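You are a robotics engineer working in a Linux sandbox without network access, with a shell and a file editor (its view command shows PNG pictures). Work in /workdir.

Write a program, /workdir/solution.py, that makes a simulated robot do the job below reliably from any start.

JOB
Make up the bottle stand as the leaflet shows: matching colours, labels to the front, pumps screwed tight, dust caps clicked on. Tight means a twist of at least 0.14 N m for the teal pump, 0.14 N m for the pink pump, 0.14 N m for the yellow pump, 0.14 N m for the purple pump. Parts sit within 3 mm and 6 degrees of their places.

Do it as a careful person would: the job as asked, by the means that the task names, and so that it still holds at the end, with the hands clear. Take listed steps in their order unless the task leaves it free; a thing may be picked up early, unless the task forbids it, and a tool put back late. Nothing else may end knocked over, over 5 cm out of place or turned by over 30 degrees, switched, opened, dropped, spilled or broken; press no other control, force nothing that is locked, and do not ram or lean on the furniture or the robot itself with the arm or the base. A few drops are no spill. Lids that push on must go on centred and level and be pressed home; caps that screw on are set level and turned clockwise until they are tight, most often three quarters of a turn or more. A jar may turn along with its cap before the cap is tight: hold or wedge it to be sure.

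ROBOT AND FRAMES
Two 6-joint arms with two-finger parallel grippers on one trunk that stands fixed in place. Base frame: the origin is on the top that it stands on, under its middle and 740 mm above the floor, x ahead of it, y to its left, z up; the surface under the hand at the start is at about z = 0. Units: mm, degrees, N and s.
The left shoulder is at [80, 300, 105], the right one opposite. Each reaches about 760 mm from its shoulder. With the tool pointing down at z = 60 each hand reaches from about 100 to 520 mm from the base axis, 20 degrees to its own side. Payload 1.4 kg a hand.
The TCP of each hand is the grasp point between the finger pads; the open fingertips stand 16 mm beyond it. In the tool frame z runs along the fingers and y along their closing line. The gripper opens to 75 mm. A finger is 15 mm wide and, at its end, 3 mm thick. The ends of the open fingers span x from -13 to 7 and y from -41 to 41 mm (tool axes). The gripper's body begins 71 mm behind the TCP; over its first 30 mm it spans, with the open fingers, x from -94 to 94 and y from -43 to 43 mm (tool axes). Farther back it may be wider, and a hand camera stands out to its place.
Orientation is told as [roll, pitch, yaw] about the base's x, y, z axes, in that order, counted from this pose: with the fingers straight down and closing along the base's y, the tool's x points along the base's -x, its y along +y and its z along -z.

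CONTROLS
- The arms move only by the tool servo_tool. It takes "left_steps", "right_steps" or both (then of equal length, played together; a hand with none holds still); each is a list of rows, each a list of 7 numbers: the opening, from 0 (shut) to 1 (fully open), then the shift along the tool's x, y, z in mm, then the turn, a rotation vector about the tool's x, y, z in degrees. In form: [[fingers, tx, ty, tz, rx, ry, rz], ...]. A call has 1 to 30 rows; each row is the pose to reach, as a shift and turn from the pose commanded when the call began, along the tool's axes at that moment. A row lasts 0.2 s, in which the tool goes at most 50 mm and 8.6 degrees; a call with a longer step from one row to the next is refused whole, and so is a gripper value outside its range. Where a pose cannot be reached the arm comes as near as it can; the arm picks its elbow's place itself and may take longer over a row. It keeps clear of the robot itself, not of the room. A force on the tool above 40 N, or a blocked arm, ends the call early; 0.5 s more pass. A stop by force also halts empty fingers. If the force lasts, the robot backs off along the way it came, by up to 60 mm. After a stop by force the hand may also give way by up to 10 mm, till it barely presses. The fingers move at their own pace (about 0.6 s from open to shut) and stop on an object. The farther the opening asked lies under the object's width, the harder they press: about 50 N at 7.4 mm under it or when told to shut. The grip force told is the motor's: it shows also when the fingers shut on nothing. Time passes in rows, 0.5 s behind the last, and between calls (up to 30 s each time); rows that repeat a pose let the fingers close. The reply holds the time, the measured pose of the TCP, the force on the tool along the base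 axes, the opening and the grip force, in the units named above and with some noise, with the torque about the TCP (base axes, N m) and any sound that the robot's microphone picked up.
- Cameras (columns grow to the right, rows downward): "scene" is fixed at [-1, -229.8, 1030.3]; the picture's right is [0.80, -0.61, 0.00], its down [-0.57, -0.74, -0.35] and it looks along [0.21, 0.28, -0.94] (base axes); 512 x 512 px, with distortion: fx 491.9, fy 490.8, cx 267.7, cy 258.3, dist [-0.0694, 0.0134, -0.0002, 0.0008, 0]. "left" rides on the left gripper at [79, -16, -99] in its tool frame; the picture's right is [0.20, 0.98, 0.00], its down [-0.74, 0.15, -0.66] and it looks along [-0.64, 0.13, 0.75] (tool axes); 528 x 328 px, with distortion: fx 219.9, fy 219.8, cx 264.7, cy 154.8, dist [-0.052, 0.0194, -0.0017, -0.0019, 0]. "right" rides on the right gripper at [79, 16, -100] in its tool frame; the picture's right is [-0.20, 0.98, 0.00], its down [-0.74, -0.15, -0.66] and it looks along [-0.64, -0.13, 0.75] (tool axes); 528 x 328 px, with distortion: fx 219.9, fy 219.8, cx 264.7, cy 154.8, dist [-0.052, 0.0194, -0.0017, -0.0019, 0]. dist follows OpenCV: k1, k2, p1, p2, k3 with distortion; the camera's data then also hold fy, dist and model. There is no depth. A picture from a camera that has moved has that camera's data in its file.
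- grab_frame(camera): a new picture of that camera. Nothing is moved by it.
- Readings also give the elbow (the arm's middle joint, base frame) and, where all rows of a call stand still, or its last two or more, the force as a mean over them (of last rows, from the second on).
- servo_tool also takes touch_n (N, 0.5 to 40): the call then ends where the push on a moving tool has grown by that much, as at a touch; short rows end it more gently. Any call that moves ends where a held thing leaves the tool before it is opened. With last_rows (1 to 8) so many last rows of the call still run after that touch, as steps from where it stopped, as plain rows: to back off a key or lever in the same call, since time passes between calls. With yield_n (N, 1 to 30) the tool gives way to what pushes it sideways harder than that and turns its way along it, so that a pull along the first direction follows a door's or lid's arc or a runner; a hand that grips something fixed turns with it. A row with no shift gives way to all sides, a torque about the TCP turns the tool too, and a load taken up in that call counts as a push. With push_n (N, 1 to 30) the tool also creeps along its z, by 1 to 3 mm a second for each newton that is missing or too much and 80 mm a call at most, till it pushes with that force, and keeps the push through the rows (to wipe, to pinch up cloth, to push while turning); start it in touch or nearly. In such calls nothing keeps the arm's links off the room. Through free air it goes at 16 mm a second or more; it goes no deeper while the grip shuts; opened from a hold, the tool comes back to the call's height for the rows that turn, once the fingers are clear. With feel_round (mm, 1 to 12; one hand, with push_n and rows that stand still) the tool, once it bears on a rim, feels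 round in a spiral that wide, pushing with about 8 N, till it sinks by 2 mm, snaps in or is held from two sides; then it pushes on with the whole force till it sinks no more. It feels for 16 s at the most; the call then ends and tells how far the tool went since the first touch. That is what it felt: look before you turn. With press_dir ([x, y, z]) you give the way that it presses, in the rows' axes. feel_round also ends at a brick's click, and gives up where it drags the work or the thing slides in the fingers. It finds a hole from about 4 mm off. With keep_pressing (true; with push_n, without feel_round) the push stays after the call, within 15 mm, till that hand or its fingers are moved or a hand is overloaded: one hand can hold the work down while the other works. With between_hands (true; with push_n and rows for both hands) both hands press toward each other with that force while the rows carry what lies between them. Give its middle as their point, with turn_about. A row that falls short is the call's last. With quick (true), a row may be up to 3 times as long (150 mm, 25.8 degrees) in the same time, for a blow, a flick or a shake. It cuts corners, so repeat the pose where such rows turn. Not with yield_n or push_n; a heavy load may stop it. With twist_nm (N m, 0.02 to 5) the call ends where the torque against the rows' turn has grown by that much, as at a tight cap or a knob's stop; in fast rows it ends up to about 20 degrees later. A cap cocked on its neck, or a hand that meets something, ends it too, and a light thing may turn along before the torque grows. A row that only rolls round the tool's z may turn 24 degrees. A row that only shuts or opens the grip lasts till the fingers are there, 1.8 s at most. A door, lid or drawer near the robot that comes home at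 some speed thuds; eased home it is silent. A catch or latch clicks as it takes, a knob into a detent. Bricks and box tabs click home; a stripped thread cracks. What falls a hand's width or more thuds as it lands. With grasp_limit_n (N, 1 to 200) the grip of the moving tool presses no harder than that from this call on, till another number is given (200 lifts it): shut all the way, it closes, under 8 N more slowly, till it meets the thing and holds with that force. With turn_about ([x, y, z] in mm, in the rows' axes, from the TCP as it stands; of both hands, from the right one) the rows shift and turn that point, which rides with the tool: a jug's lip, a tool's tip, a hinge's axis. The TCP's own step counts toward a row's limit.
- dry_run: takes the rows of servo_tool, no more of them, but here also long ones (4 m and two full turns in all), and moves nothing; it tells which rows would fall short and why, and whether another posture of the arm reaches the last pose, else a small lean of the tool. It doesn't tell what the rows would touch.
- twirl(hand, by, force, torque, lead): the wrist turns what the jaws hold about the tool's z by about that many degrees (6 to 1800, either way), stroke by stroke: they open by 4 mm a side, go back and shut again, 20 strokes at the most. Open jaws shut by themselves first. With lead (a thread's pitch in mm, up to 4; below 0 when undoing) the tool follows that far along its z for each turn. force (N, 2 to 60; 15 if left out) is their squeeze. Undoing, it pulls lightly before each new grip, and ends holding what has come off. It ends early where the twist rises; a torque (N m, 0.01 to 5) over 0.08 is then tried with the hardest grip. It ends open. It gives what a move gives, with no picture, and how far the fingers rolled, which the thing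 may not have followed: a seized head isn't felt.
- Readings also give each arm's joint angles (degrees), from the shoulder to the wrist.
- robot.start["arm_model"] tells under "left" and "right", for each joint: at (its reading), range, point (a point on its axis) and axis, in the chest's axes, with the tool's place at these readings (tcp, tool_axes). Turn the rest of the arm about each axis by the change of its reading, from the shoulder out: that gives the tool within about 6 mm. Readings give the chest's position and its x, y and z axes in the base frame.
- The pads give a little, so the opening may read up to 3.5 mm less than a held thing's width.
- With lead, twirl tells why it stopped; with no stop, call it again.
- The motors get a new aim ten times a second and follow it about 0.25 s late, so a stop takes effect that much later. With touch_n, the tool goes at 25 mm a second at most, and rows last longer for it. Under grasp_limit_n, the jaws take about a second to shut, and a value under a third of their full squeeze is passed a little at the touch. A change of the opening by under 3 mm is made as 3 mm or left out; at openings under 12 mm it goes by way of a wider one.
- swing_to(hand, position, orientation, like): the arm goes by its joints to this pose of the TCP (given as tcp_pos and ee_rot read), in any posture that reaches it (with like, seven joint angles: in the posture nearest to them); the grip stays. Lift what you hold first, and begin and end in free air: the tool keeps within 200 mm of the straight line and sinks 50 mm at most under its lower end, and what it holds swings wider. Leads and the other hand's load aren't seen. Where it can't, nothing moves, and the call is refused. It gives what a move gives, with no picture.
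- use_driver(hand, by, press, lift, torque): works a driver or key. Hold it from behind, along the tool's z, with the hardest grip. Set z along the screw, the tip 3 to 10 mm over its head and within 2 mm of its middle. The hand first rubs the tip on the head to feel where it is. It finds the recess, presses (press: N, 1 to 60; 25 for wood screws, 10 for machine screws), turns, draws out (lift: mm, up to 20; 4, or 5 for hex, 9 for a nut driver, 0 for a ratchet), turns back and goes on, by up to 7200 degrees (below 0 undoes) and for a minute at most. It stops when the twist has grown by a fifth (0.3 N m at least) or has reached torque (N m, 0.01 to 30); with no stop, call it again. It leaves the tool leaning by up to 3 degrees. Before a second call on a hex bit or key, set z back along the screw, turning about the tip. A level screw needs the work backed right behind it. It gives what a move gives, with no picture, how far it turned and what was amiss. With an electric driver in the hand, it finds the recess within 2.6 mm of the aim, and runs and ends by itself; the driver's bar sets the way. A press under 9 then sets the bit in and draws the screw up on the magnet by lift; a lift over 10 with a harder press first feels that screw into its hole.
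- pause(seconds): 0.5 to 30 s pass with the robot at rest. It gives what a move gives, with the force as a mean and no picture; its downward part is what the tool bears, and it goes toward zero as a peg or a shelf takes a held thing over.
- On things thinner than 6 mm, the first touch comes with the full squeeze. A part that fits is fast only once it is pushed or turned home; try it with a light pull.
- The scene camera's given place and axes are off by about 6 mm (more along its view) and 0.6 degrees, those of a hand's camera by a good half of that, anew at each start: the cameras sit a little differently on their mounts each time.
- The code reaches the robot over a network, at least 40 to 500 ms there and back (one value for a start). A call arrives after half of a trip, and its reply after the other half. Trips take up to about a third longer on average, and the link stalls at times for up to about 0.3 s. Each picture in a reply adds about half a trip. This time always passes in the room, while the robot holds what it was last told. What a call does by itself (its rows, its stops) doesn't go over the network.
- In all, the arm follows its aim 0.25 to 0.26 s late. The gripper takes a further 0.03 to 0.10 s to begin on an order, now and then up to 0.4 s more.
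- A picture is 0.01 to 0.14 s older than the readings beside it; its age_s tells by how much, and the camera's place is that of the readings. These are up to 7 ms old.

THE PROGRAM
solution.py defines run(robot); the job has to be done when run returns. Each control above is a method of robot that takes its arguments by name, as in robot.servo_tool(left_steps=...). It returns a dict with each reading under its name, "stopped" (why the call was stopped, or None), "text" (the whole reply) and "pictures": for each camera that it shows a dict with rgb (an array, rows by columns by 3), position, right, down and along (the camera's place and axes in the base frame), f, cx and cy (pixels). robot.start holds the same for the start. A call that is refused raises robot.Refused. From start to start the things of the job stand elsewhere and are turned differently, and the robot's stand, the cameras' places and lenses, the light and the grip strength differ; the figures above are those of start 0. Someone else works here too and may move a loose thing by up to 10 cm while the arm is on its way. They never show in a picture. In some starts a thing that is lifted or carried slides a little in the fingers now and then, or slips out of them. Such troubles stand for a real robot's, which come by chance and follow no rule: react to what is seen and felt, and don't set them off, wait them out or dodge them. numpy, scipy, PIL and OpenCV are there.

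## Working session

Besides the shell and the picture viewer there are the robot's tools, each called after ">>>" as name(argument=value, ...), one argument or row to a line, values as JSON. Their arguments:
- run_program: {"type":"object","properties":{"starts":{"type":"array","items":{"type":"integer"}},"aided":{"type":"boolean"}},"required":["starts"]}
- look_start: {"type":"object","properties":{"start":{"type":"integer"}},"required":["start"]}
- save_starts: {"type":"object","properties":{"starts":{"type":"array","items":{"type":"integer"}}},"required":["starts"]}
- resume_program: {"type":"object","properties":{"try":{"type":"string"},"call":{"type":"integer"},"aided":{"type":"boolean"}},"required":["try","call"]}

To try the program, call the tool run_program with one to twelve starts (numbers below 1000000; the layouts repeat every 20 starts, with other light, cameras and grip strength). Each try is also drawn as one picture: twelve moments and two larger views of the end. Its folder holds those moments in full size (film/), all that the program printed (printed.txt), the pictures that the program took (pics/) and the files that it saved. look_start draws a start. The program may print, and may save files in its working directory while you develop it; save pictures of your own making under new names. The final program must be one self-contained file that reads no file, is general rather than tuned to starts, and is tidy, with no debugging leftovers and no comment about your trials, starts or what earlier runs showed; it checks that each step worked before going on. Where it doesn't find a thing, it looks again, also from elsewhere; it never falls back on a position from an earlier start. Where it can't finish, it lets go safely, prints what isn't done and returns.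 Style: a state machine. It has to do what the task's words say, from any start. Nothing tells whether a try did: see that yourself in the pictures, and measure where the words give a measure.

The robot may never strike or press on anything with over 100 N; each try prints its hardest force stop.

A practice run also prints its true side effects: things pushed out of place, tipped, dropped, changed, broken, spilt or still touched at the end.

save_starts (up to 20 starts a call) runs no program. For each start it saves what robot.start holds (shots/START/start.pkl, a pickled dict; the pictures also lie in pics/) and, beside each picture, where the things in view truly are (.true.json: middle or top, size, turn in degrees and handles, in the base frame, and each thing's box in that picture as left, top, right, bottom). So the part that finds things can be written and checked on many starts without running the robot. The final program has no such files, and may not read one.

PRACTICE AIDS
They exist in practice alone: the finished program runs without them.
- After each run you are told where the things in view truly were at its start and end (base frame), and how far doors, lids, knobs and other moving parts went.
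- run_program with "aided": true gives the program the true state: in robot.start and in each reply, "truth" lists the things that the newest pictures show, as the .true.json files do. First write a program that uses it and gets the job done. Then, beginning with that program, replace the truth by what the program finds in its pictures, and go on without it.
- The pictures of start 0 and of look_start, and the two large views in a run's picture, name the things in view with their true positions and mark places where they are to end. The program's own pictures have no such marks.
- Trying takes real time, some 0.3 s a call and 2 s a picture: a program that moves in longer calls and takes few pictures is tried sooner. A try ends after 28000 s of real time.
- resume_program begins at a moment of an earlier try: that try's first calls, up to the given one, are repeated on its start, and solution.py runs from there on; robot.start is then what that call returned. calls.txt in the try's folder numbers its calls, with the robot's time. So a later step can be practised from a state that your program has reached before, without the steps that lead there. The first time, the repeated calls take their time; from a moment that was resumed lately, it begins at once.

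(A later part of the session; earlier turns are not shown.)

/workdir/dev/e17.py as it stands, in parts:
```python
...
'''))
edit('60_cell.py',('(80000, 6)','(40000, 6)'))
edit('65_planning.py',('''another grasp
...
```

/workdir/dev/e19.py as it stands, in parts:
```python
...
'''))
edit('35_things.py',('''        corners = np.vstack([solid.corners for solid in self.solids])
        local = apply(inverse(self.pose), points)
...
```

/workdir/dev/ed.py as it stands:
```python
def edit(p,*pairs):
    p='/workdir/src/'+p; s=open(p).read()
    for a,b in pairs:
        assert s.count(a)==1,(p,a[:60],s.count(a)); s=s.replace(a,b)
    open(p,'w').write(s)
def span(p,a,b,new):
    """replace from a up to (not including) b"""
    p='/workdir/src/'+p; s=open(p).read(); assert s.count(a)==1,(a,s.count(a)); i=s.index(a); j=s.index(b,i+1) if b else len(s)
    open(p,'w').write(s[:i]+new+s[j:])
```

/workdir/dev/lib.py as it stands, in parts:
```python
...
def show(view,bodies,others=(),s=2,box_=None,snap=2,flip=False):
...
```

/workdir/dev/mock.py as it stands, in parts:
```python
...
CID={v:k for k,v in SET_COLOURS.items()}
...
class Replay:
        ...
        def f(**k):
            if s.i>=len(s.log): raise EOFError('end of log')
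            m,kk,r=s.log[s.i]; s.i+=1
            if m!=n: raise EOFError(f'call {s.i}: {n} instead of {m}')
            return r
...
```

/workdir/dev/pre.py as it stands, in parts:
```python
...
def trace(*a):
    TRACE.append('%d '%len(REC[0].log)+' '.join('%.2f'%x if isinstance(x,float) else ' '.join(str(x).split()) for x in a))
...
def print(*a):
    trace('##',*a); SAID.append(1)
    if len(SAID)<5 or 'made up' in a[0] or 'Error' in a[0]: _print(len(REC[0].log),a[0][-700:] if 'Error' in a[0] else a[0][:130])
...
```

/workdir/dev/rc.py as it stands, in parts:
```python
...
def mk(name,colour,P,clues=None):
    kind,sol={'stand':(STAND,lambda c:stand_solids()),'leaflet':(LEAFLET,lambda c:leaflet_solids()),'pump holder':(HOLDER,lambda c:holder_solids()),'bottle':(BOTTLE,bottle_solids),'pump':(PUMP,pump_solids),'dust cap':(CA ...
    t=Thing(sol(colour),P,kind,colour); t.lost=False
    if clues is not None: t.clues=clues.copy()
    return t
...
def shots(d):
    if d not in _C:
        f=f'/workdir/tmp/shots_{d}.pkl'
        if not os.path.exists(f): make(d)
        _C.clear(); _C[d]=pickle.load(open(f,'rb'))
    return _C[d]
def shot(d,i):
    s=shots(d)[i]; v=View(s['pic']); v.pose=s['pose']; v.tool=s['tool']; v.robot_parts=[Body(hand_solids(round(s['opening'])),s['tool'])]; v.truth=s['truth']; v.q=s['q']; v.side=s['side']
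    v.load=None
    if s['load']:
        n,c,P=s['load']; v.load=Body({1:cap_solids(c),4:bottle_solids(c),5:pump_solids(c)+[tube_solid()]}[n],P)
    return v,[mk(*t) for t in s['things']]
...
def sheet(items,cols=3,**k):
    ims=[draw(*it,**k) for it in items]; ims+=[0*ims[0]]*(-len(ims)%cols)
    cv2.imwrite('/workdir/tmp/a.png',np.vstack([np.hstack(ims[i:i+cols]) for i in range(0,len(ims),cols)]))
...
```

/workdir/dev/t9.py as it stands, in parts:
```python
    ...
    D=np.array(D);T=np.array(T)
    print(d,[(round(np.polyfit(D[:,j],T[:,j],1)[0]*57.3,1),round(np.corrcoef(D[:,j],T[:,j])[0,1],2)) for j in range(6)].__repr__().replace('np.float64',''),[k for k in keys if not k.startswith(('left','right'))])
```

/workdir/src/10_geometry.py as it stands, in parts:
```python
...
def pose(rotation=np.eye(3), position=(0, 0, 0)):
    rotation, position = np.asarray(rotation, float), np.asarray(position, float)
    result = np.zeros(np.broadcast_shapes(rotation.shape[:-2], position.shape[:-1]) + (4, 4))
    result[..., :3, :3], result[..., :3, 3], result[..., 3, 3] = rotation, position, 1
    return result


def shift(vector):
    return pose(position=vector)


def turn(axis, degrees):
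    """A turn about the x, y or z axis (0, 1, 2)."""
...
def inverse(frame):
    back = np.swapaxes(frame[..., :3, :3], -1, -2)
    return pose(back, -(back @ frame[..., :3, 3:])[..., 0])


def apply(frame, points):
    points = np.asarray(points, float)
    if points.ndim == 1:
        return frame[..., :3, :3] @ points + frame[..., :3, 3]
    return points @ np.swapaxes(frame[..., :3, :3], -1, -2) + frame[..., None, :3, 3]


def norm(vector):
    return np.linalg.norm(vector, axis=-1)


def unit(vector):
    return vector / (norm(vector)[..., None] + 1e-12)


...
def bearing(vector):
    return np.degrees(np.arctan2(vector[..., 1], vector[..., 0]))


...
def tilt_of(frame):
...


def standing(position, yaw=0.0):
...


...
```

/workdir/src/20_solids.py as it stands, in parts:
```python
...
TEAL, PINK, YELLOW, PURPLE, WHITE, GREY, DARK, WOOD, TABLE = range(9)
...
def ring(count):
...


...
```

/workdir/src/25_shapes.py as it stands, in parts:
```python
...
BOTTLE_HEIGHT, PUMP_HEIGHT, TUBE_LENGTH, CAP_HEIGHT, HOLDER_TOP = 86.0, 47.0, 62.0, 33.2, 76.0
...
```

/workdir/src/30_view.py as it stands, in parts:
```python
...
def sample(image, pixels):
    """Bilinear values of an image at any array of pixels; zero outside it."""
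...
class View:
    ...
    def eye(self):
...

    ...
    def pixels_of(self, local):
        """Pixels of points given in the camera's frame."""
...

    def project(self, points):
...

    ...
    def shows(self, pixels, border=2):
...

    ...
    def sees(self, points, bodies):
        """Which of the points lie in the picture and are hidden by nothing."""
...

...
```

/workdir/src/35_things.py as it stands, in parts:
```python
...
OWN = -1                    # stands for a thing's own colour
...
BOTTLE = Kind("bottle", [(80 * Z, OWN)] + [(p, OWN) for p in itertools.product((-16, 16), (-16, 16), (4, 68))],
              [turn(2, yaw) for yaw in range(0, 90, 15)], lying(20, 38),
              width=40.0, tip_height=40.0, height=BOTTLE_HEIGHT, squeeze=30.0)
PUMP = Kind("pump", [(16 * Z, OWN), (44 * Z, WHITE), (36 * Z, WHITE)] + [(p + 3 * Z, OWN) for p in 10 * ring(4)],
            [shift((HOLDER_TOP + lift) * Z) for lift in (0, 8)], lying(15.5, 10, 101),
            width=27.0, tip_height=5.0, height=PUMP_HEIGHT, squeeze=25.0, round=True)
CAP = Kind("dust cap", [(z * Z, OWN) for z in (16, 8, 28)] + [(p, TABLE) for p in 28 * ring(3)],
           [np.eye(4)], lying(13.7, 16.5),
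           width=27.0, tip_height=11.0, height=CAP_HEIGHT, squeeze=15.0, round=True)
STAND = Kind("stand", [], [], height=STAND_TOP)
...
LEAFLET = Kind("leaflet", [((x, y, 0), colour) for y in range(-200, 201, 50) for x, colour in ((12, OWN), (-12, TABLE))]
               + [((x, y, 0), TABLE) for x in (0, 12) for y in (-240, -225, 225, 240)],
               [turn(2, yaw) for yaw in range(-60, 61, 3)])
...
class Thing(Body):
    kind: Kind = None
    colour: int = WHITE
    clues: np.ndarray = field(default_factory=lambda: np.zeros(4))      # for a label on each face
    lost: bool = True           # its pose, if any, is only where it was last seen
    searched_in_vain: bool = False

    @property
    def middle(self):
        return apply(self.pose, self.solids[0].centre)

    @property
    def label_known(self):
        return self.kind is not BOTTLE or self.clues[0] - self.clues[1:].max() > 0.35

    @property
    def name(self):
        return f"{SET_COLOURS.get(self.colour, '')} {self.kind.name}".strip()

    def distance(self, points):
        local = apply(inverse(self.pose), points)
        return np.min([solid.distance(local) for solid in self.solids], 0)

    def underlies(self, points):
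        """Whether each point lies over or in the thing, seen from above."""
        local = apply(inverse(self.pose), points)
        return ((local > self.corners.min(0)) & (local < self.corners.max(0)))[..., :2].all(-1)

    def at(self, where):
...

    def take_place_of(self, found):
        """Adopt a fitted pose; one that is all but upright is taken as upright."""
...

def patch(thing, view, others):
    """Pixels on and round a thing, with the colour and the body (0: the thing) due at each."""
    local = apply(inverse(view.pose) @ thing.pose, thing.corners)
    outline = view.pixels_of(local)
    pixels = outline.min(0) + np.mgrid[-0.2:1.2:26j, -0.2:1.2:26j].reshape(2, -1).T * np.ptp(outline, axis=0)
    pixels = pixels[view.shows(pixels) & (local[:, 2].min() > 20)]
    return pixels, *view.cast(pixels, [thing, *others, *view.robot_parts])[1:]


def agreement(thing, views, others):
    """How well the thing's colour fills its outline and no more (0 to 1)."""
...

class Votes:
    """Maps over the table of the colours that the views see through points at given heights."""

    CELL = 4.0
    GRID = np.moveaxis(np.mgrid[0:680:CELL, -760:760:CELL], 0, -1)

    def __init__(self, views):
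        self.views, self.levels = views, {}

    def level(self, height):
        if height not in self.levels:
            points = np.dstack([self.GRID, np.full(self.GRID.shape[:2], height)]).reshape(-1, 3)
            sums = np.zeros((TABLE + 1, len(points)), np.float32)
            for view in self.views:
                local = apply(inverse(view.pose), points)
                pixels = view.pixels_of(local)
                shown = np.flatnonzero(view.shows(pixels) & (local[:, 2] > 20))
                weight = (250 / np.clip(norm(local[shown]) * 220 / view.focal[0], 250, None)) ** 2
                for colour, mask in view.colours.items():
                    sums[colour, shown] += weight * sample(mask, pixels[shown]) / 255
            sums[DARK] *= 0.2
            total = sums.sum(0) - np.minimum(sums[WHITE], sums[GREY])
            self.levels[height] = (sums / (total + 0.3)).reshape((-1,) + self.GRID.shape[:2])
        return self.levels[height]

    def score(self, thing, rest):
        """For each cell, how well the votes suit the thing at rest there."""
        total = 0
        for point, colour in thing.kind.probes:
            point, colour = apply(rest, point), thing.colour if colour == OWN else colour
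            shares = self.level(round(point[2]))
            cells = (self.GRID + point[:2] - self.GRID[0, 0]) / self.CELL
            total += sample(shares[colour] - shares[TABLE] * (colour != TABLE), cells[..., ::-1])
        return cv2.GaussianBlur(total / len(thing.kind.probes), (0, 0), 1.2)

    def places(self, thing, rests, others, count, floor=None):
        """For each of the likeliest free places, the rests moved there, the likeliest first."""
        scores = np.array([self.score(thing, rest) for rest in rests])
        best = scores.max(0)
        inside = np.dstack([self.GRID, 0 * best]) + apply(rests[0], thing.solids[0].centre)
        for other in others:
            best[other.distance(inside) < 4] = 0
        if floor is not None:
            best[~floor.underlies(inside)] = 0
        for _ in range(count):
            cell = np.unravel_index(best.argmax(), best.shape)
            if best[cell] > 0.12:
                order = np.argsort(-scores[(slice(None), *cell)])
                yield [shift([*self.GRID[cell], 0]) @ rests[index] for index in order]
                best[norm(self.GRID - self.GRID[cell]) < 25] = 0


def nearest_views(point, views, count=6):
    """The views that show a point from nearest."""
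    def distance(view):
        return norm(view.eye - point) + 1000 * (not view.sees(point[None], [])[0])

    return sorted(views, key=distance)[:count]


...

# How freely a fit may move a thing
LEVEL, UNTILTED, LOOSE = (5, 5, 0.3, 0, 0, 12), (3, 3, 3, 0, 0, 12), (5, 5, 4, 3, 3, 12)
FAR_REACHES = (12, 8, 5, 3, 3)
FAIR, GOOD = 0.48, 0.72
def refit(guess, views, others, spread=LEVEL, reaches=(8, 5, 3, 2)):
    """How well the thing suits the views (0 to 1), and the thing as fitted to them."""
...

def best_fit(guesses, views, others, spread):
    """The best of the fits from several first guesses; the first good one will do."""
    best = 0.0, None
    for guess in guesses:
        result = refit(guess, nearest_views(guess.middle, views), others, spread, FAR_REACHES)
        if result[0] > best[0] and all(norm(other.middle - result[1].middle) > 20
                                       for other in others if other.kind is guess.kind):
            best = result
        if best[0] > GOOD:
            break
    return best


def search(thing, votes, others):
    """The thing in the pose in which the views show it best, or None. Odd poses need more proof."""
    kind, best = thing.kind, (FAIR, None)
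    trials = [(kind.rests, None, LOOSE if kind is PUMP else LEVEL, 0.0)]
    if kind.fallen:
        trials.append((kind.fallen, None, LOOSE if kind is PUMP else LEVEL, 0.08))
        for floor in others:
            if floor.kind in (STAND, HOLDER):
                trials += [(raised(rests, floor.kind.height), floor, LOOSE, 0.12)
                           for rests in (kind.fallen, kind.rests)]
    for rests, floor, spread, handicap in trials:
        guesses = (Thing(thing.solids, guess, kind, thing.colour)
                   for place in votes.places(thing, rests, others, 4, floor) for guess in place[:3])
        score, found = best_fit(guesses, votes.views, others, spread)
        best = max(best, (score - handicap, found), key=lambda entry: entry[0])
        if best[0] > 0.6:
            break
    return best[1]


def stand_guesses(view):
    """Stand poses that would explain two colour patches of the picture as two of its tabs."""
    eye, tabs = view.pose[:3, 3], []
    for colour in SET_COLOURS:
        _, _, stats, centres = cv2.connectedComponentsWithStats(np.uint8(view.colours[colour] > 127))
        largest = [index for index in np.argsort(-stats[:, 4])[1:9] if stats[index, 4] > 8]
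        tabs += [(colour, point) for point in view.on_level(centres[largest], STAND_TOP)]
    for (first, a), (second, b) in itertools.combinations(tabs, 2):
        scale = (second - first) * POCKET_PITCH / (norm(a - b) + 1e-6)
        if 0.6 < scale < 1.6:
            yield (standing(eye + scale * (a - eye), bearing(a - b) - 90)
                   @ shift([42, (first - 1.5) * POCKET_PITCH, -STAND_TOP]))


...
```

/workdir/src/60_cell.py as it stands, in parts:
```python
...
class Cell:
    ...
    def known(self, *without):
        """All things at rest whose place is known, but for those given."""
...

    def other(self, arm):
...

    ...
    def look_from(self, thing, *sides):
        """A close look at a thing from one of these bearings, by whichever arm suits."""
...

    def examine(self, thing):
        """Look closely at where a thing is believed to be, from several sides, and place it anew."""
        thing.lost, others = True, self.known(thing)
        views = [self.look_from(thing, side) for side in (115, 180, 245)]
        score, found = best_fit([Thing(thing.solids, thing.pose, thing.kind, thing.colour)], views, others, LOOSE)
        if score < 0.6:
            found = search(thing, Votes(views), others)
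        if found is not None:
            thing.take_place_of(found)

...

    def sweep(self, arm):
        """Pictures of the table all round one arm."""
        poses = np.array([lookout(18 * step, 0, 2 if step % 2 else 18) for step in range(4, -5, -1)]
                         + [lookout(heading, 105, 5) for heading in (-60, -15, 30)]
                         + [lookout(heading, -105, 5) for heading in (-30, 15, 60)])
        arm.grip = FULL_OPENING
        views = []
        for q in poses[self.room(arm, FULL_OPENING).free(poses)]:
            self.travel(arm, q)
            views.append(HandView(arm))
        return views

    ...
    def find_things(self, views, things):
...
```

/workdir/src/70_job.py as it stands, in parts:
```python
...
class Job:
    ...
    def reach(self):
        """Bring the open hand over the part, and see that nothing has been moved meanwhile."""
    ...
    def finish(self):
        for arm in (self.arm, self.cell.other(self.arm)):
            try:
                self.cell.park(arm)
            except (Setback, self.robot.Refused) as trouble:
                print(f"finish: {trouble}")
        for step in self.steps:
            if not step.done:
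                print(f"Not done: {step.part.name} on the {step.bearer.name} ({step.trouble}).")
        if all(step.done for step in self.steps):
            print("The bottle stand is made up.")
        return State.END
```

```bash
cd /workdir; cat > dev/e21.py <<'E'
from ed import *
span('35_things.py','class Votes:','def nearest_views','''class Votes:
    """Maps over the table of the colours that the views see through points at given heights."""

    CELL = 4.0

    def __init__(self, views, middle=(340, 0), reach=(340, 760)):
        self.views, self.levels = views, {}
        cells = np.mgrid[-reach[0]:reach[0]:self.CELL, -reach[1]:reach[1]:self.CELL, 0:1]
        self.grid = np.moveaxis(cells[..., 0], 0, -1) + [*middle, 0]

    def level(self, height):
        if height not in self.levels:
            points = (self.grid + height * Z).reshape(-1, 3)
            sums = np.zeros((TABLE + 1, len(points)), np.float32)
            for view in self.views:
                local = apply(inverse(view.pose), points)
                pixels = view.pixels_of(local)
                shown = np.flatnonzero(view.shows(pixels) & (local[:, 2] > 20))
                weight = (250 / np.clip(norm(local[shown]) * 220 / view.focal[0], 250, None)) ** 2
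                for colour, mask in view.colours.items():
                    sums[colour, shown] += weight * sample(mask, pixels[shown]) / 255
            sums[DARK] *= 0.2
            total = sums.sum(0) - np.minimum(sums[WHITE], sums[GREY])
            self.levels[height] = (sums / (total + 0.3)).reshape((-1,) + self.grid.shape[:2])
        return self.levels[height]

    def score(self, thing, rest):
        """For each cell, how well the votes suit the thing at rest there."""
        total = 0
        for point, colour in thing.kind.probes:
            point, colour = apply(rest, point), thing.colour if colour == OWN else colour
            shares = self.level(round(point[2]))
            cells = (self.grid + point - self.grid[0, 0]) / self.CELL
            total += sample(shares[colour] - shares[TABLE] * (colour != TABLE), cells[..., 1::-1])
        return cv2.GaussianBlur(total / len(thing.kind.probes), (0, 0), 1.2)

    def guesses(self, thing, rests, others, count):
        """The thing at the likeliest vacant places, in the `count` likeliest rests at each."""
        @functools.lru_cache(maxsize=None)
        def vacant(height):
            return np.all([other.distance(self.grid + height * Z) > 4 for other in others], 0)

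        heights = apply(np.array(rests), thing.solids[0].centre)[:, 2].round()
        scores = np.array([self.score(thing, rest) * vacant(height) for rest, height in zip(rests, heights)])
        best = scores.max(0)
        for _ in range(4):
            cell = np.unravel_index(best.argmax(), best.shape)
            if best[cell] > 0.12:
                for index in np.argsort(-scores[(slice(None), *cell)])[:count]:
                    yield Thing(thing.solids, shift(self.grid[cell]) @ rests[index], thing.kind, thing.colour)
                best[norm(self.grid - self.grid[cell]) < 25] = 0


''')
span('35_things.py','def search(','def stand_guesses','''def search(thing, votes, others, hunches=()):
    """The thing in the pose in which the views show it best, or None. Odd poses need more proof.
    With hunches of its pose the views are taken to be near ones, which can tell any pose."""
    kind, best = thing.kind, (FAIR, None)
    spread = LOOSE if kind is PUMP else LEVEL
    trials = [((Thing(thing.solids, hunch, kind, thing.colour) for hunch in hunches), LOOSE, 0.0),
              (votes.guesses(thing, kind.rests, others, 3), spread, 0.0)]
    if kind.fallen:
        trials.append((votes.guesses(thing, kind.fallen, others, 3), spread, 0.08))
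        if hunches:
            trials.append((votes.guesses(thing, tumbled(thing), others, 6), FREE, 0.12))
    for guesses, spread, handicap in trials:
        score, found = best_fit(guesses, votes.views, others, spread)
        best = max(best, (score - handicap, found), key=lambda entry: entry[0])
        if best[0] > 0.6:
            break
    return best[1]


''')
edit('35_things.py',
("LEVEL, UNTILTED, LOOSE = (5, 5, 0.3, 0, 0, 12), (3, 3, 3, 0, 0, 12), (5, 5, 4, 3, 3, 12)\n",
 "LEVEL, UNTILTED = (5, 5, 0.3, 0, 0, 12), (3, 3, 3, 0, 0, 12)\nLOOSE, FREE = (5, 5, 4, 3, 3, 12), (6, 6, 6, 12, 12, 12)\n"),
("def patch(thing",'''def tumbled(thing):
    """Poses at any angle and height over the origin, as of a part that has fallen on other things."""
    rests = [standing(height * Z, yaw) @ turn(1, tilt) @ turn(2, roll)
             for height in range(22, 125, 8) for tilt in np.arange(0, 181, 22.5)
             for yaw in np.linspace(0, 360, int(15 * np.sin(np.radians(tilt))) + 1, endpoint=False)
             for roll in ((0,) if thing.kind.round else (0, 45))]
    return np.array(rests) @ shift(-thing.solids[0].centre)


def patch(thing'''),
("# How freely a fit may move",'''def read_mouth(cap, views, others):
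    """Weigh, end by end, how hollow a cap looks from near by, and turn its pose over to suit."""
    ends = [np.eye(4), shift(CAP_HEIGHT * Z) @ turn(1, 180)]
    spots = np.vstack([radius * ring(16) for radius in (3, 6, 8.5, 12.3)]) - 0.3 * Z
    for end, view in itertools.product(range(2), views):
        face = cap.pose @ ends[end]
        points, way = apply(face, spots), face[:3, 3] - view.eye
        if unit(way) @ face[:3, 2] > 0.3 and norm(way) < 280 and view.sees(points, others).all():
            inside, edge = np.split(sample(view.image, view.project(points)).sum(-1), [-16])
            cap.clues[end] += np.clip(9.4 - 10 * np.percentile(inside, 15) / np.percentile(edge, 75), -1, 1)
            trace("mouth", end, norm(way), unit(way) @ face[:3, 2], np.percentile(inside, 15) / np.percentile(edge, 75), np.ptp(np.percentile(inside, [15, 85])) / np.median(edge))
    if cap.clues[1] > cap.clues[0] + 0.35 * (tilt_of(cap.pose) < 45):
        cap.pose, cap.clues = cap.pose @ ends[1], cap.clues[[1, 0, 2, 3]]


# How freely a fit may move'''),
("      # for a label on each face","      # by face, for a label or a mouth"),
('''    @property
    def label_known(self):
        return self.kind is not BOTTLE or self.clues[0] - self.clues[1:].max() > 0.35
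''','''    @property
    def label_known(self):
        return self.kind is not BOTTLE or self.clues[0] - self.clues[1:].max() > 0.35

    @property
    def doubtful_sides(self):
        """Bearings from which a look would tell which way round the thing is."""
        normals = []
        if not self.label_known:
            normals = -(self.pose @ turn(2, 90 * np.argsort(-self.clues)[:2]))[:, :3, 0]
        if self.kind is CAP and 45 < tilt_of(self.pose) < 135 and self.clues[0] - self.clues[1] < 1.2:
            normals = [self.pose[:3, 2], -self.pose[:3, 2]]
        return [bearing(normal) for normal in normals if normal[2] > -0.5]
'''))
span('60_cell.py','    def examine(','    def sweep','''    def examine(self, thing, *hunches):
        """Look closely at where a thing is believed to be, from several sides, and place it anew."""
        thing.lost, others = True, self.known(thing)
        views = [self.look_from(thing, side) for side in (115, 180, 245)]
        found = search(thing, Votes(views, thing.middle[:2], (180, 180)), others, [thing.pose, *hunches])
        if found is not None:
            thing.take_place_of(found)
            if thing.kind is CAP:
                read_mouth(thing, views, others)
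        trace("examine", thing.name, thing.lost, thing.middle, tilt_of(thing.pose), bearing(thing.pose[:3, 2]), thing.clues)

    def find_again(self, thing, *hunches):
        """Look for a lost thing where it was, and then all over the table."""
        if thing.pose is not None:
            self.examine(thing, *hunches)
        views = []
        for arm in self.arms[::1 if thing.kind is BOTTLE else -1]:
            if thing.lost:
                views += self.sweep(arm)
                self.find_things(views, [thing])
                if not thing.lost and thing.kind.fallen:
                    self.examine(thing)

''')
E
cd dev; python e21.py; cd ..; cat dev/t13.py; cat > dev/t40.py <<'E'
# real examine views after drops: search result against the truth
from rc import *
import re
for d in sys.argv[1:]:
    S=shots(d); idx=sorted(S)
    for l in open(f'/workdir/runs/{d}/trace.txt'):
        m=re.match(r'(\d+) .*DROP (.*)\)',l)
        if not m: continue
        name=m.group(2); I=[i for i in idx if i>int(m.group(1))][:3]; V=[shot(d,i) for i in I]; views=[v for v,_ in V]; others=V[0][1]
        T=[t for v in views for t in v.truth if t['name'].replace('refill ','')==name]
        st=[o for o in others if o.kind is STAND][0]; ts=[t for s in S.values() for t in s['truth'] if t['name']=='bottle stand'][0]
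        W=st.pose@inverse(standing(ts['centre'][:2]+[0],ts['yaw']+90)@shift(7.7*X))
        T=[t for t in T if all(norm(o.middle-apply(W,t['centre']))>12 for o in others if o.kind is CAP)]
        if not T: print(d,I,name,'not in view'); continue
        t=T[0]; p=apply(W,t['centre']); th=mk(name if 'cap' in name else name.split()[1],CID.get(name.split()[0],GREY),standing([p[0]+30,p[1]-30,0]))
        t0=time.time(); f=search(th,Votes(views,th.middle[:2],(180,180)),others,[th.pose])
        if f is not None and f.kind is CAP: read_mouth(f,views,others)
        print(d[-2:],I,name,p.round(),t['tilt'],'->',None if f is None else ((apply(f.pose,{BOTTLE:43,PUMP:-7,CAP:17}[f.kind]*Z)-p).round(),round(tilt_of(f.pose)),round(refit(f,views,others,FREE)[0],2),f.clues),round(time.time()-t0),flush=True)
E
ps aux | grep rc.py | grep -v grep | wc -l; cd dev; python t40.py 023_start{55,56,57,58,59} | sed 's/array//g; s/np.float64//g'
```

```text
from mock import *
for n in map(int,sys.argv[1:]):
    c,views,true=surveyed(n); t=time.time(); c.find_things(views,c.things)
    print(n,compare(c,true)[12:],'|',' '.join('%.0f'%(100*getattr(x,'score',0)) for x in c.things),'|',np.array([b.clues[0]-b.clues[1:].max() for b in c.bottles]).round(1),round(time.time()-t),flush=True)
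1
55 [152, 154, 158] pink bottle [314.  30. 125.] 10 -> None 7
55 [263, 266, 268] purple bottle [ 319. -106.   55.] 0 -> (([ 0.,  1., -1.]), 1, (0.87), ([ 1.36, -0.51,  0.  , -0.44])) 5
55 [386, 390, 392] yellow pump [ 253. -201.   19.] 101 -> (([ 62., 169.,  77.]), 137, (0.79), ([0., 0., 0., 0.])) 3
55 [413, 416, 418] purple pump [ 320. -105.   83.] 0 -> (([ 80., 100., -64.]), 103, (0.72), ([0., 0., 0., 0.])) 1
56 [162, 165, 167] pink bottle [473. -53.  20.] 90 -> (([-1., -0., -1.]), 90, (0.86), ([ 3.34, -0.44,  0.  , -0.45])) 1
56 [188, 191, 194] yellow bottle [378.  80.  20.] 90 -> (([-1.,  0.,  0.]), 90, (0.71), ([ 3.58, -0.18,  0.  , -0.23])) 6
56 [234, 237, 239] purple bottle [412. 169.  20.] 90 -> (([ 0., -0., -0.]), 90, (0.8), ([ 0.2, -1.2,  0. ,  0. ])) 1
56 [499, 501, 503] yellow pump [ 508. -122.   19.] 101 -> (([-22.,  27., -13.]), 63, (0.64), ([0., 0., 0., 0.])) 4
57 [158, 161, 163] pink bottle [323. -63.  55.] 0 -> (([-0., -0., -1.]), 1, (0.86), ([ 1.19, -0.51,  0.  , -0.47])) 5
57 [188, 190, 192] yellow bottle [173. 120.  20.] 90 -> (([-1.,  0.,  1.]), 90, (0.75), ([ 1.85,  0.  ,  0.  , -0.26])) 0
57 [215, 217, 219] purple bottle [433. 131.  20.] 90 -> (([-1., -1., -0.]), 90, (0.79), ([ 0.  ,  0.  , -1.61, -1.87])) 1
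57 [440, 442, 444] pink pump [ 198. -293.   19.] 101 -> (([0., 0., 1.]), 103, (0.81), ([0., 0., 0., 0.])) 1
57 [705, 707, 709] dust cap [ 292. -505.   17.] 180 -> (([-1.,  0.,  0.]), 0, (0.78), ([0., 0., 0., 0.])) 0
023_start57 [818, 820, 822] dust cap not in view
58 [197, 200, 202] pink bottle [ 316. -169.   55.] 0 -> (([-0.,  0., -1.]), 1, (0.87), ([ 1.2 , -0.5 ,  0.  , -0.49])) 5
58 [246, 249, 252] yellow bottle [120. -24.  20.] 90 -> (([-18.,  -0.,   0.]), 90, (0.75), ([ 0.  ,  0.  , -0.58, -0.64])) 1
58 [282, 285, 287] purple bottle [436. -66.  20.] 90 -> (([-2.,  1., -1.]), 90, (0.77), ([ 0.87, -2.03, -0.39,  0.  ])) 1
58 [551, 553, 555] yellow pump [ 315. -237.   83.] 0 -> (([-0., -0., -0.]), 1, (0.89), ([0., 0., 0., 0.])) 3
58 [590, 593, 596] dust cap [ 317. -101.  119.] 0 -> (([ 167.,   -7., -102.]), 0, (0.75), ([0., 0., 0., 0.])) 0
59 [164, 166, 168] pink bottle [162. 137.  20.] 90 -> (([-0., -0.,  1.]), 90, (0.85), ([ 0.  , -0.1 , -1.19, -0.39])) 1
59 [196, 198, 200] yellow bottle [342.  70.  54.] 90 -> None 7
59 [222, 224, 226] purple bottle [347.  98. 109.] 34 -> None 6
59 [687, 689, 691] yellow pump [482.  -3.  19.] 101 -> (([-24.,  28.,  -9.]), 78, (0.68), ([0., 0., 0., 0.])) 4
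59 [714, 717, 719] purple pump [324. -47.  90.] 8 -> (([-0., -0.,  0.]), 8, (0.86), ([0., 0., 0., 0.])) 3
59 [1235, 1237, 1240] dust cap [325. -44. 119.] 0 -> (([ 164.,  -35., -102.]), 0, (0.67), ([0., 0., 0., 0.])) 0
```

```bash
cd /workdir/dev; cat > t41.py <<'E'
from rc import *
sheet([(f'023_start{a.split(":")[0]}',int(i)) for a in sys.argv[1:] for i in a.split(':')[1].split(',')],snap=0)
E
python t41.py 55:386,390,392 56:499,501,503 58:246,249,252 59:196,198,200 59:222,224,226
```

```text
(no output)
```

View /workdir/tmp/a.png

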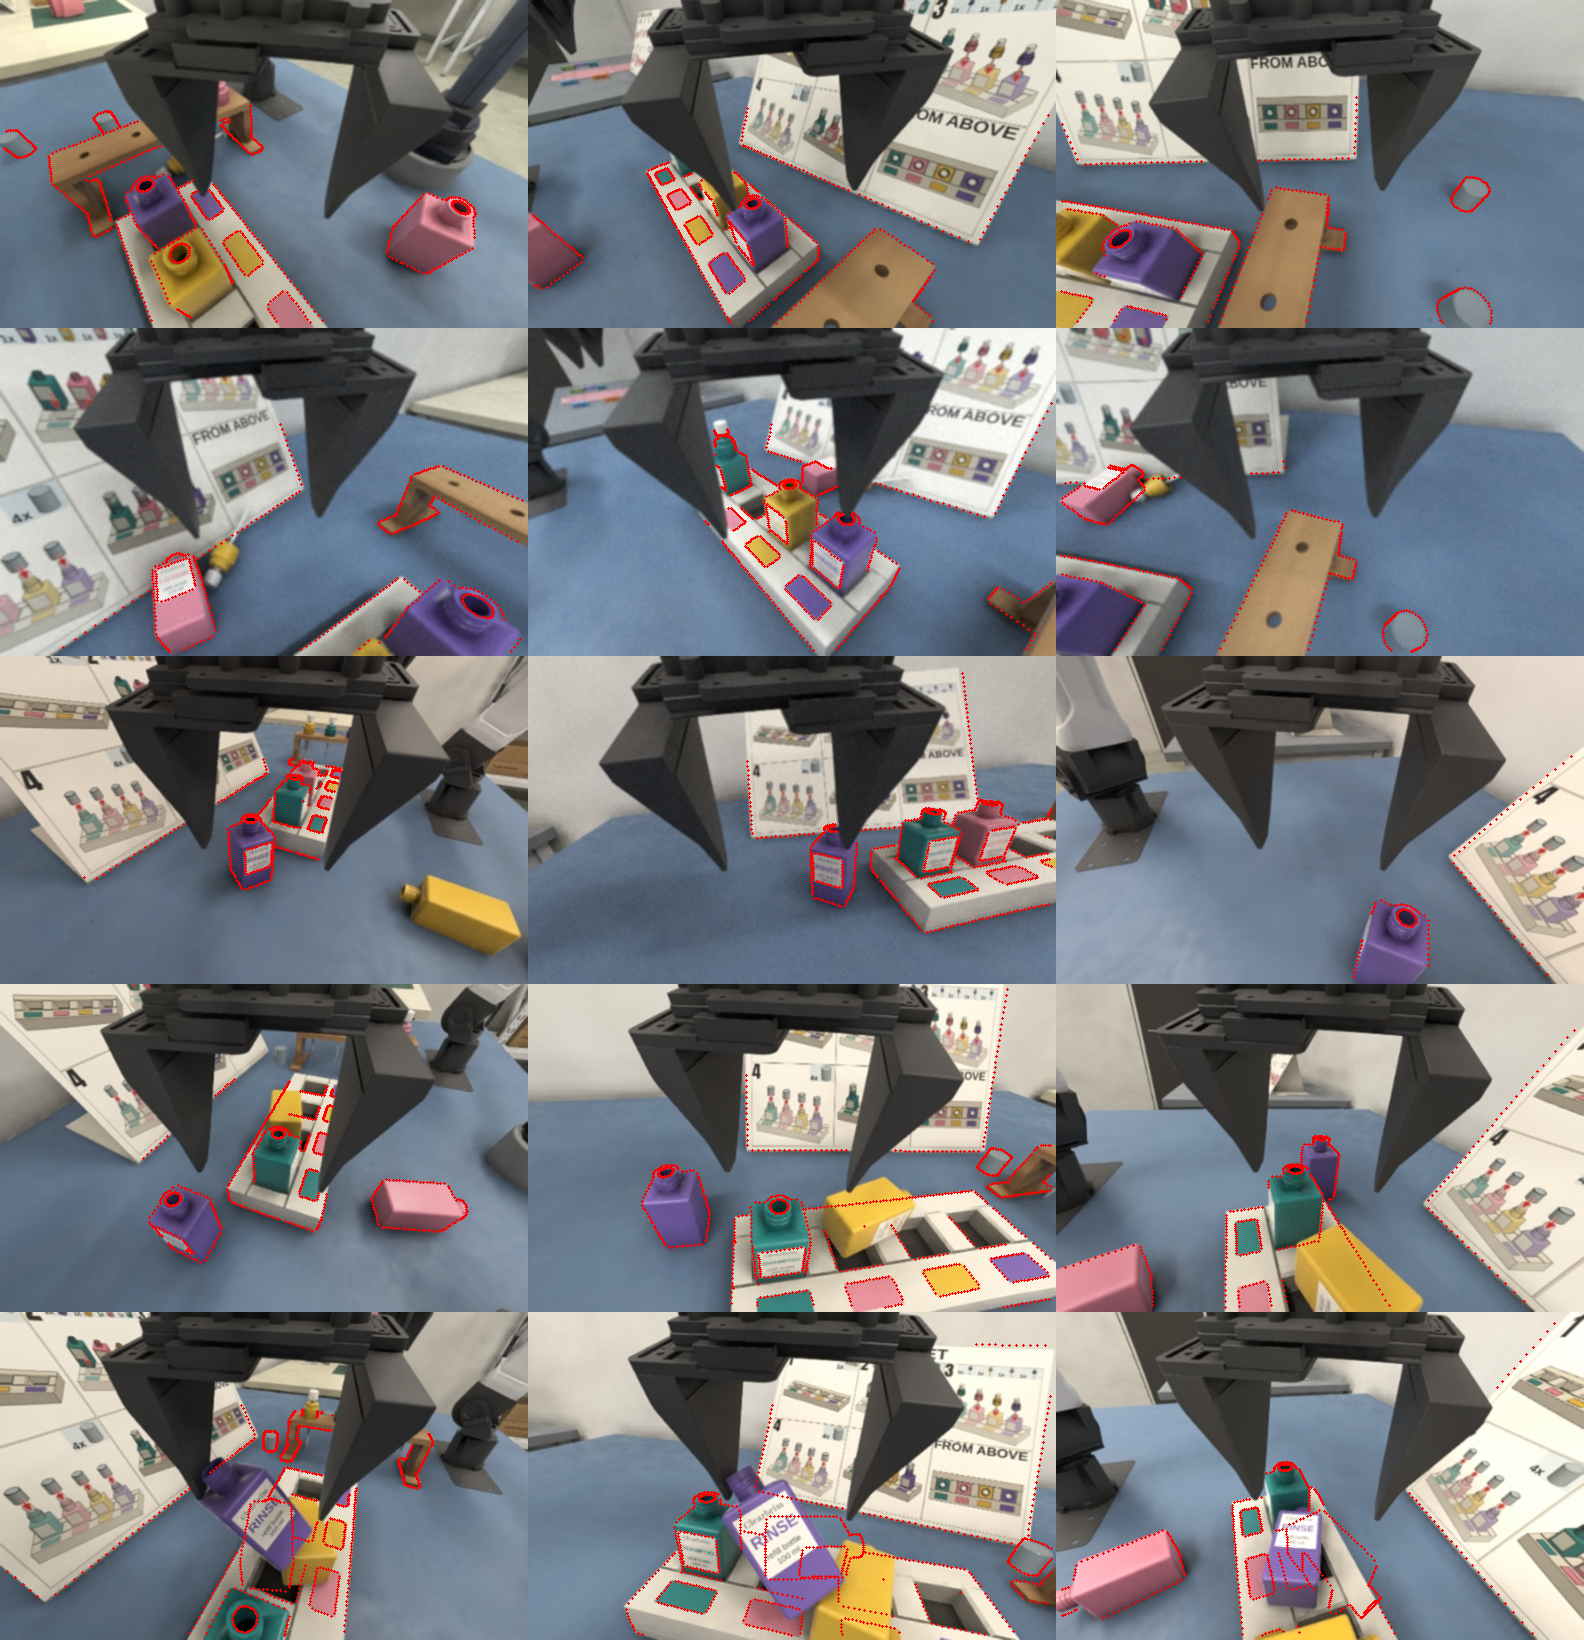

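```bash
cd /workdir/dev; pkill -f rc.py; cat > t42.py <<'E'
from rc import *
d='023_start59'; V=[shot(d,i) for i in (196,198,200)]; views=[v for v,_ in V]; others=V[0][1]
th=mk('bottle',YELLOW,standing([340,70,0])); vo=Votes(views,th.middle[:2],(180,180))
G=list(vo.guesses(th,tumbled(th),others,60))[:60]
t0=time.time(); A=[agreement(g,views,others) for g in G]; print(time.time()-t0)
for k in list(range(6))+list(np.argsort(A)[::-1][:6]):
    g=G[k]; s,f=refit(g,views,others,FREE,FAR_REACHES); s2,f2=refit(g,views,others,FREE,(20,12,12,8,5,3,3))
    print(k,g.middle.round(),round(tilt_of(g.pose)),round(bearing(g.pose[:3,2])),'%.2f'%A[k],'|',f.middle.round(),round(tilt_of(f.pose)),round(bearing(f.pose[:3,2])),'%.2f %.2f'%(s,s2))
E
python t42.py
```

```text
0.22719979286193848
0 [340.  74.  46.] 45 131 0.60 | [340.  63.  56.] 67 119 0.40 0.48
1 [340.  74.  54.] 112 -51 0.64 | [343.  76.  60.] 119 -47 0.55 0.50
2 [340.  74.  46.] 68 103 0.61 | [341.  69.  51.] 84 103 0.50 0.65
3 [340.  74.  54.] 68 129 0.62 | [341.  75.  58.] 70 124 0.44 0.43
4 [340.  74.  54.] 45 131 0.67 | [341.  72.  62.] 55 136 0.40 0.37
5 [340.  74.  46.] 90 -67 0.53 | [339.  78.  54.] 91 -73 0.85 0.85
57 [340.  74.  46.] 157 -60 0.73 | [339.  70.  45.] 152 -69 0.43 0.67
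33 [340.  74.  54.] 135 -65 0.72 | [334.  72.  65.] 129 -71 0.50 0.48
6 [340.  74.  46.] 135 -65 0.71 | [334.  79.  49.] 146 -69 0.45 0.46
38 [340.  74.  54.] 135 -65 0.71 | [340.  77.  54.] 148 -66 0.59 0.42
32 [340.  74.  46.] 157 0 0.71 | [341.  86.  53.] 154 21 0.31 0.54
36 [340.  74.  46.] 135 -65 0.70 | [338.  76.  49.] 124 -77 0.40 0.60
```

```bash
cd /workdir/dev; cat > e22.py <<'E'
from ed import *
span('35_things.py','def best_fit(','def search(','''def clashes(thing, others):
    """Whether a thing would cut into the table or into a thing that is known."""
    points = apply(thing.pose, thing.corners)
    return points[:, 2].min() < -4 or any(
        other.kind is thing.kind and norm(other.middle - thing.middle) < 20
        or other.kind is not LEAFLET and other.distance(points).min() < -4.5 for other in others)


def best_fit(guesses, views, others, spread):
    """The best of the fits from several first guesses; the first good one will do.
    A part that seems to lie is also tried end for end."""
    best = 0.0, None
    for guess in guesses:
        near = nearest_views(guess.middle, views)
        results = [refit(guess, near, others, spread, FAR_REACHES)]
        score, found = results[0]
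        if score > FAIR and 30 < tilt_of(found.pose):
            turned = found.pose @ shift(2 * found.solids[0].centre) @ turn(1, 180)
            results.append(refit(guess.at(turned), near, others, spread))
        best = max([best, *(result for result in results if not clashes(result[1], others))],
                   key=lambda result: result[0])
        if best[0] > GOOD:
            break
    return best


''')
edit('35_things.py',("others, 6), FREE, 0.12))","others, 30), FREE, 0.2))"))
span('60_cell.py','    def examine(','    def find_again','''    def examine(self, thing, *hunches):
        """Look closely at where a thing is believed to be, from several sides, and place it anew.
        If it turns up some way off, look at it there once more."""
        for _ in range(2):
            thing.lost, others, spot = True, self.known(thing), thing.middle
            views = [self.look_from(thing, side) for side in (115, 180, 245)]
            found = search(thing, Votes(views, spot[:2], (180, 180)), others, [thing.pose, *hunches])
            if found is None:
                return
            thing.take_place_of(found)
            if thing.kind is CAP and thing.pose[2, 3] < BOTTLE_HEIGHT:
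                read_mouth(thing, views, others)
            trace("examine", thing.name, thing.middle, tilt_of(thing.pose), bearing(thing.pose[:3, 2]), thing.clues)
            if norm(thing.middle - spot) < 30:
                return

''')
E
python e22.py; sed -i 's/others,\[th.pose\])/others,[th.pose]+[raised(o.pose,20.3) for o in others if o.kind is PUMP and th.kind is CAP and norm((o.middle-p)[:2])<9])/' t40.py; export OMP_NUM_THREADS=1; (python t40.py 023_start{55,56,57} > ../tmp/o1 & python t40.py 023_start{58,59} > ../tmp/o2; wait); cat ../tmp/o1 ../tmp/o2 | sed 's/array//g; s/np.float64//g; s/\[[0-9]*, [0-9]*, //'
```

```text
55 158] pink bottle [314.  30. 125.] 10 -> None 14
55 268] purple bottle [ 319. -106.   55.] 0 -> (([ 0.,  1., -1.]), 1, (0.87), ([ 1.36, -0.51,  0.  , -0.44])) 5
55 392] yellow pump [ 253. -201.   19.] 101 -> (([33., -4.,  4.]), 100, (0.58), ([0., 0., 0., 0.])) 8
55 418] purple pump [ 320. -105.   83.] 0 -> (([-0., -0., -0.]), 1, (0.89), ([0., 0., 0., 0.])) 3
56 167] pink bottle [473. -53.  20.] 90 -> (([-1., -0., -1.]), 90, (0.86), ([ 3.35, -0.44,  0.  , -0.45])) 1
56 194] yellow bottle [378.  80.  20.] 90 -> None 10
56 239] purple bottle [412. 169.  20.] 90 -> (([ 0., -0., -0.]), 90, (0.8), ([ 0.2, -1.2,  0. ,  0. ])) 1
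56 503] yellow pump [ 508. -122.   19.] 101 -> (([-3.,  1., -2.]), 97, (0.69), ([0., 0., 0., 0.])) 9
57 163] pink bottle [323. -63.  55.] 0 -> (([-0., -0., -1.]), 1, (0.86), ([ 1.19, -0.51,  0.  , -0.47])) 5
57 192] yellow bottle [173. 120.  20.] 90 -> (([-1.,  0.,  1.]), 90, (0.75), ([ 1.85,  0.  ,  0.  , -0.26])) 0
57 219] purple bottle [433. 131.  20.] 90 -> (([-1., -1., -0.]), 90, (0.79), ([ 0.  ,  0.  , -1.61, -1.87])) 1
57 444] pink pump [ 198. -293.   19.] 101 -> (([0., 0., 1.]), 103, (0.81), ([0., 0., 0., 0.])) 1
57 709] dust cap [ 292. -505.   17.] 180 -> (([-1.,  0.,  0.]), 0, (0.78), ([0., 0., 0., 0.])) 0
023_start57 822] dust cap not in view
58 202] pink bottle [ 316. -169.   55.] 0 -> (([-0.,  0., -1.]), 1, (0.87), ([ 1.2 , -0.5 ,  0.  , -0.49])) 5
58 252] yellow bottle [120. -24.  20.] 90 -> (([-18.,  -0.,   0.]), 90, (0.73), ([ 0.  ,  0.  , -0.58, -0.64])) 1
58 287] purple bottle [436. -66.  20.] 90 -> (([-2.,  1., -1.]), 90, (0.77), ([ 0.87, -2.03, -0.39,  0.  ])) 2
58 555] yellow pump [ 315. -237.   83.] 0 -> (([-0., -0., -0.]), 1, (0.89), ([0., 0., 0., 0.])) 4
58 596] dust cap [ 317. -101.  119.] 0 -> (([-0.,  0., -0.]), 0, (0.78), ([ 0.  , -1.34,  0.  ,  0.  ])) 0
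59 168] pink bottle [162. 137.  20.] 90 -> (([-0., -0.,  1.]), 90, (0.85), ([ 0.  , -0.1 , -1.19, -0.39])) 1
59 200] yellow bottle [342.  70.  54.] 90 -> (([-1.,  1., -1.]), 91, (0.86), ([ 0.75,  0.  ,  0.  , -1.91])) 6
59 226] purple bottle [347.  98. 109.] 34 -> None 11
59 691] yellow pump [482.  -3.  19.] 101 -> (([-2.,  0., -1.]), 103, (0.76), ([0., 0., 0., 0.])) 1
59 719] purple pump [324. -47.  90.] 8 -> (([-0., -0.,  0.]), 8, (0.86), ([0., 0., 0., 0.])) 3
59 1240] dust cap [325. -44. 119.] 0 -> (([ 1., -0.,  0.]), 2, (0.9), ([ 0.  , -1.75,  0.  ,  0.  ])) 0
```

```bash
cd /workdir/dev; cat > t42.py <<'E'
from rc import *
ims=[]
for d,I,p in (('023_start56',(188,191,194),[408,50,0]),('023_start58',(246,249,252),[150,-54,0])):
  V=[shot(d,i) for i in I]; views=[v for v,_ in V]; others=V[0][1]
  th=mk('bottle',YELLOW,standing(p)); vo=Votes(views,th.middle[:2],(180,180))
  G=list(vo.guesses(th,BOTTLE.fallen,others,3))[:6]
  for k,g in enumerate(G):
    s,f=refit(g,views,others,LEVEL,FAR_REACHES); 
    print(k,g.middle.round(),round(tilt_of(g.pose)),round(bearing(g.pose[:3,2])),'|',f.middle.round(),round(tilt_of(f.pose)),round(bearing(f.pose[:3,2])),'%.2f'%s,clashes(f,others))
  f=best_fit(G,views,others,LEVEL)[1]
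  ims.append(np.hstack([show(v,[f],others,s=1,flip=True,snap=0) for v in views]))
cv2.imwrite('/workdir/tmp/a.png',np.vstack(ims))
E
python t42.py
```

```text
0 [339.  56.  20.] 90 60 | [339.  55.  20.] 90 65 0.28 True
1 [338.  57.  20.] 90 30 | [329.  73.  20.] 90 8 0.29 False
2 [341.  60.  20.] 90 -120 | [336.  56.  20.] 90 -121 0.28 True
3 [378.  78.  20.] 90 180 | [370.  79.  20.] 90 -171 0.39 True
4 [374.  78.  20.] 90 0 | [370.  79.  20.] 90 10 0.68 True
5 [378.  79.  20.] 90 -150 | [378.  75.  20.] 90 -152 0.28 True
0 [108. -26.  20.] 90 0 | [110. -25.  20.] 90 -6 0.70 False
1 [112. -26.  20.] 90 180 | [110. -26.  20.] 90 172 0.74 False
2 [112. -25.  20.] 90 -150 | [111. -27.  20.] 90 -154 0.37 False
3 [ 84. -43.  20.] 90 30 | [ 92. -42.  20.] 90 23 0.32 False
4 [ 85. -44.  20.] 90 60 | [ 83. -39.  20.] 90 64 0.32 False
5 [ 88. -41.  20.] 90 -150 | [101. -34.  20.] 90 -150 0.27 False
```

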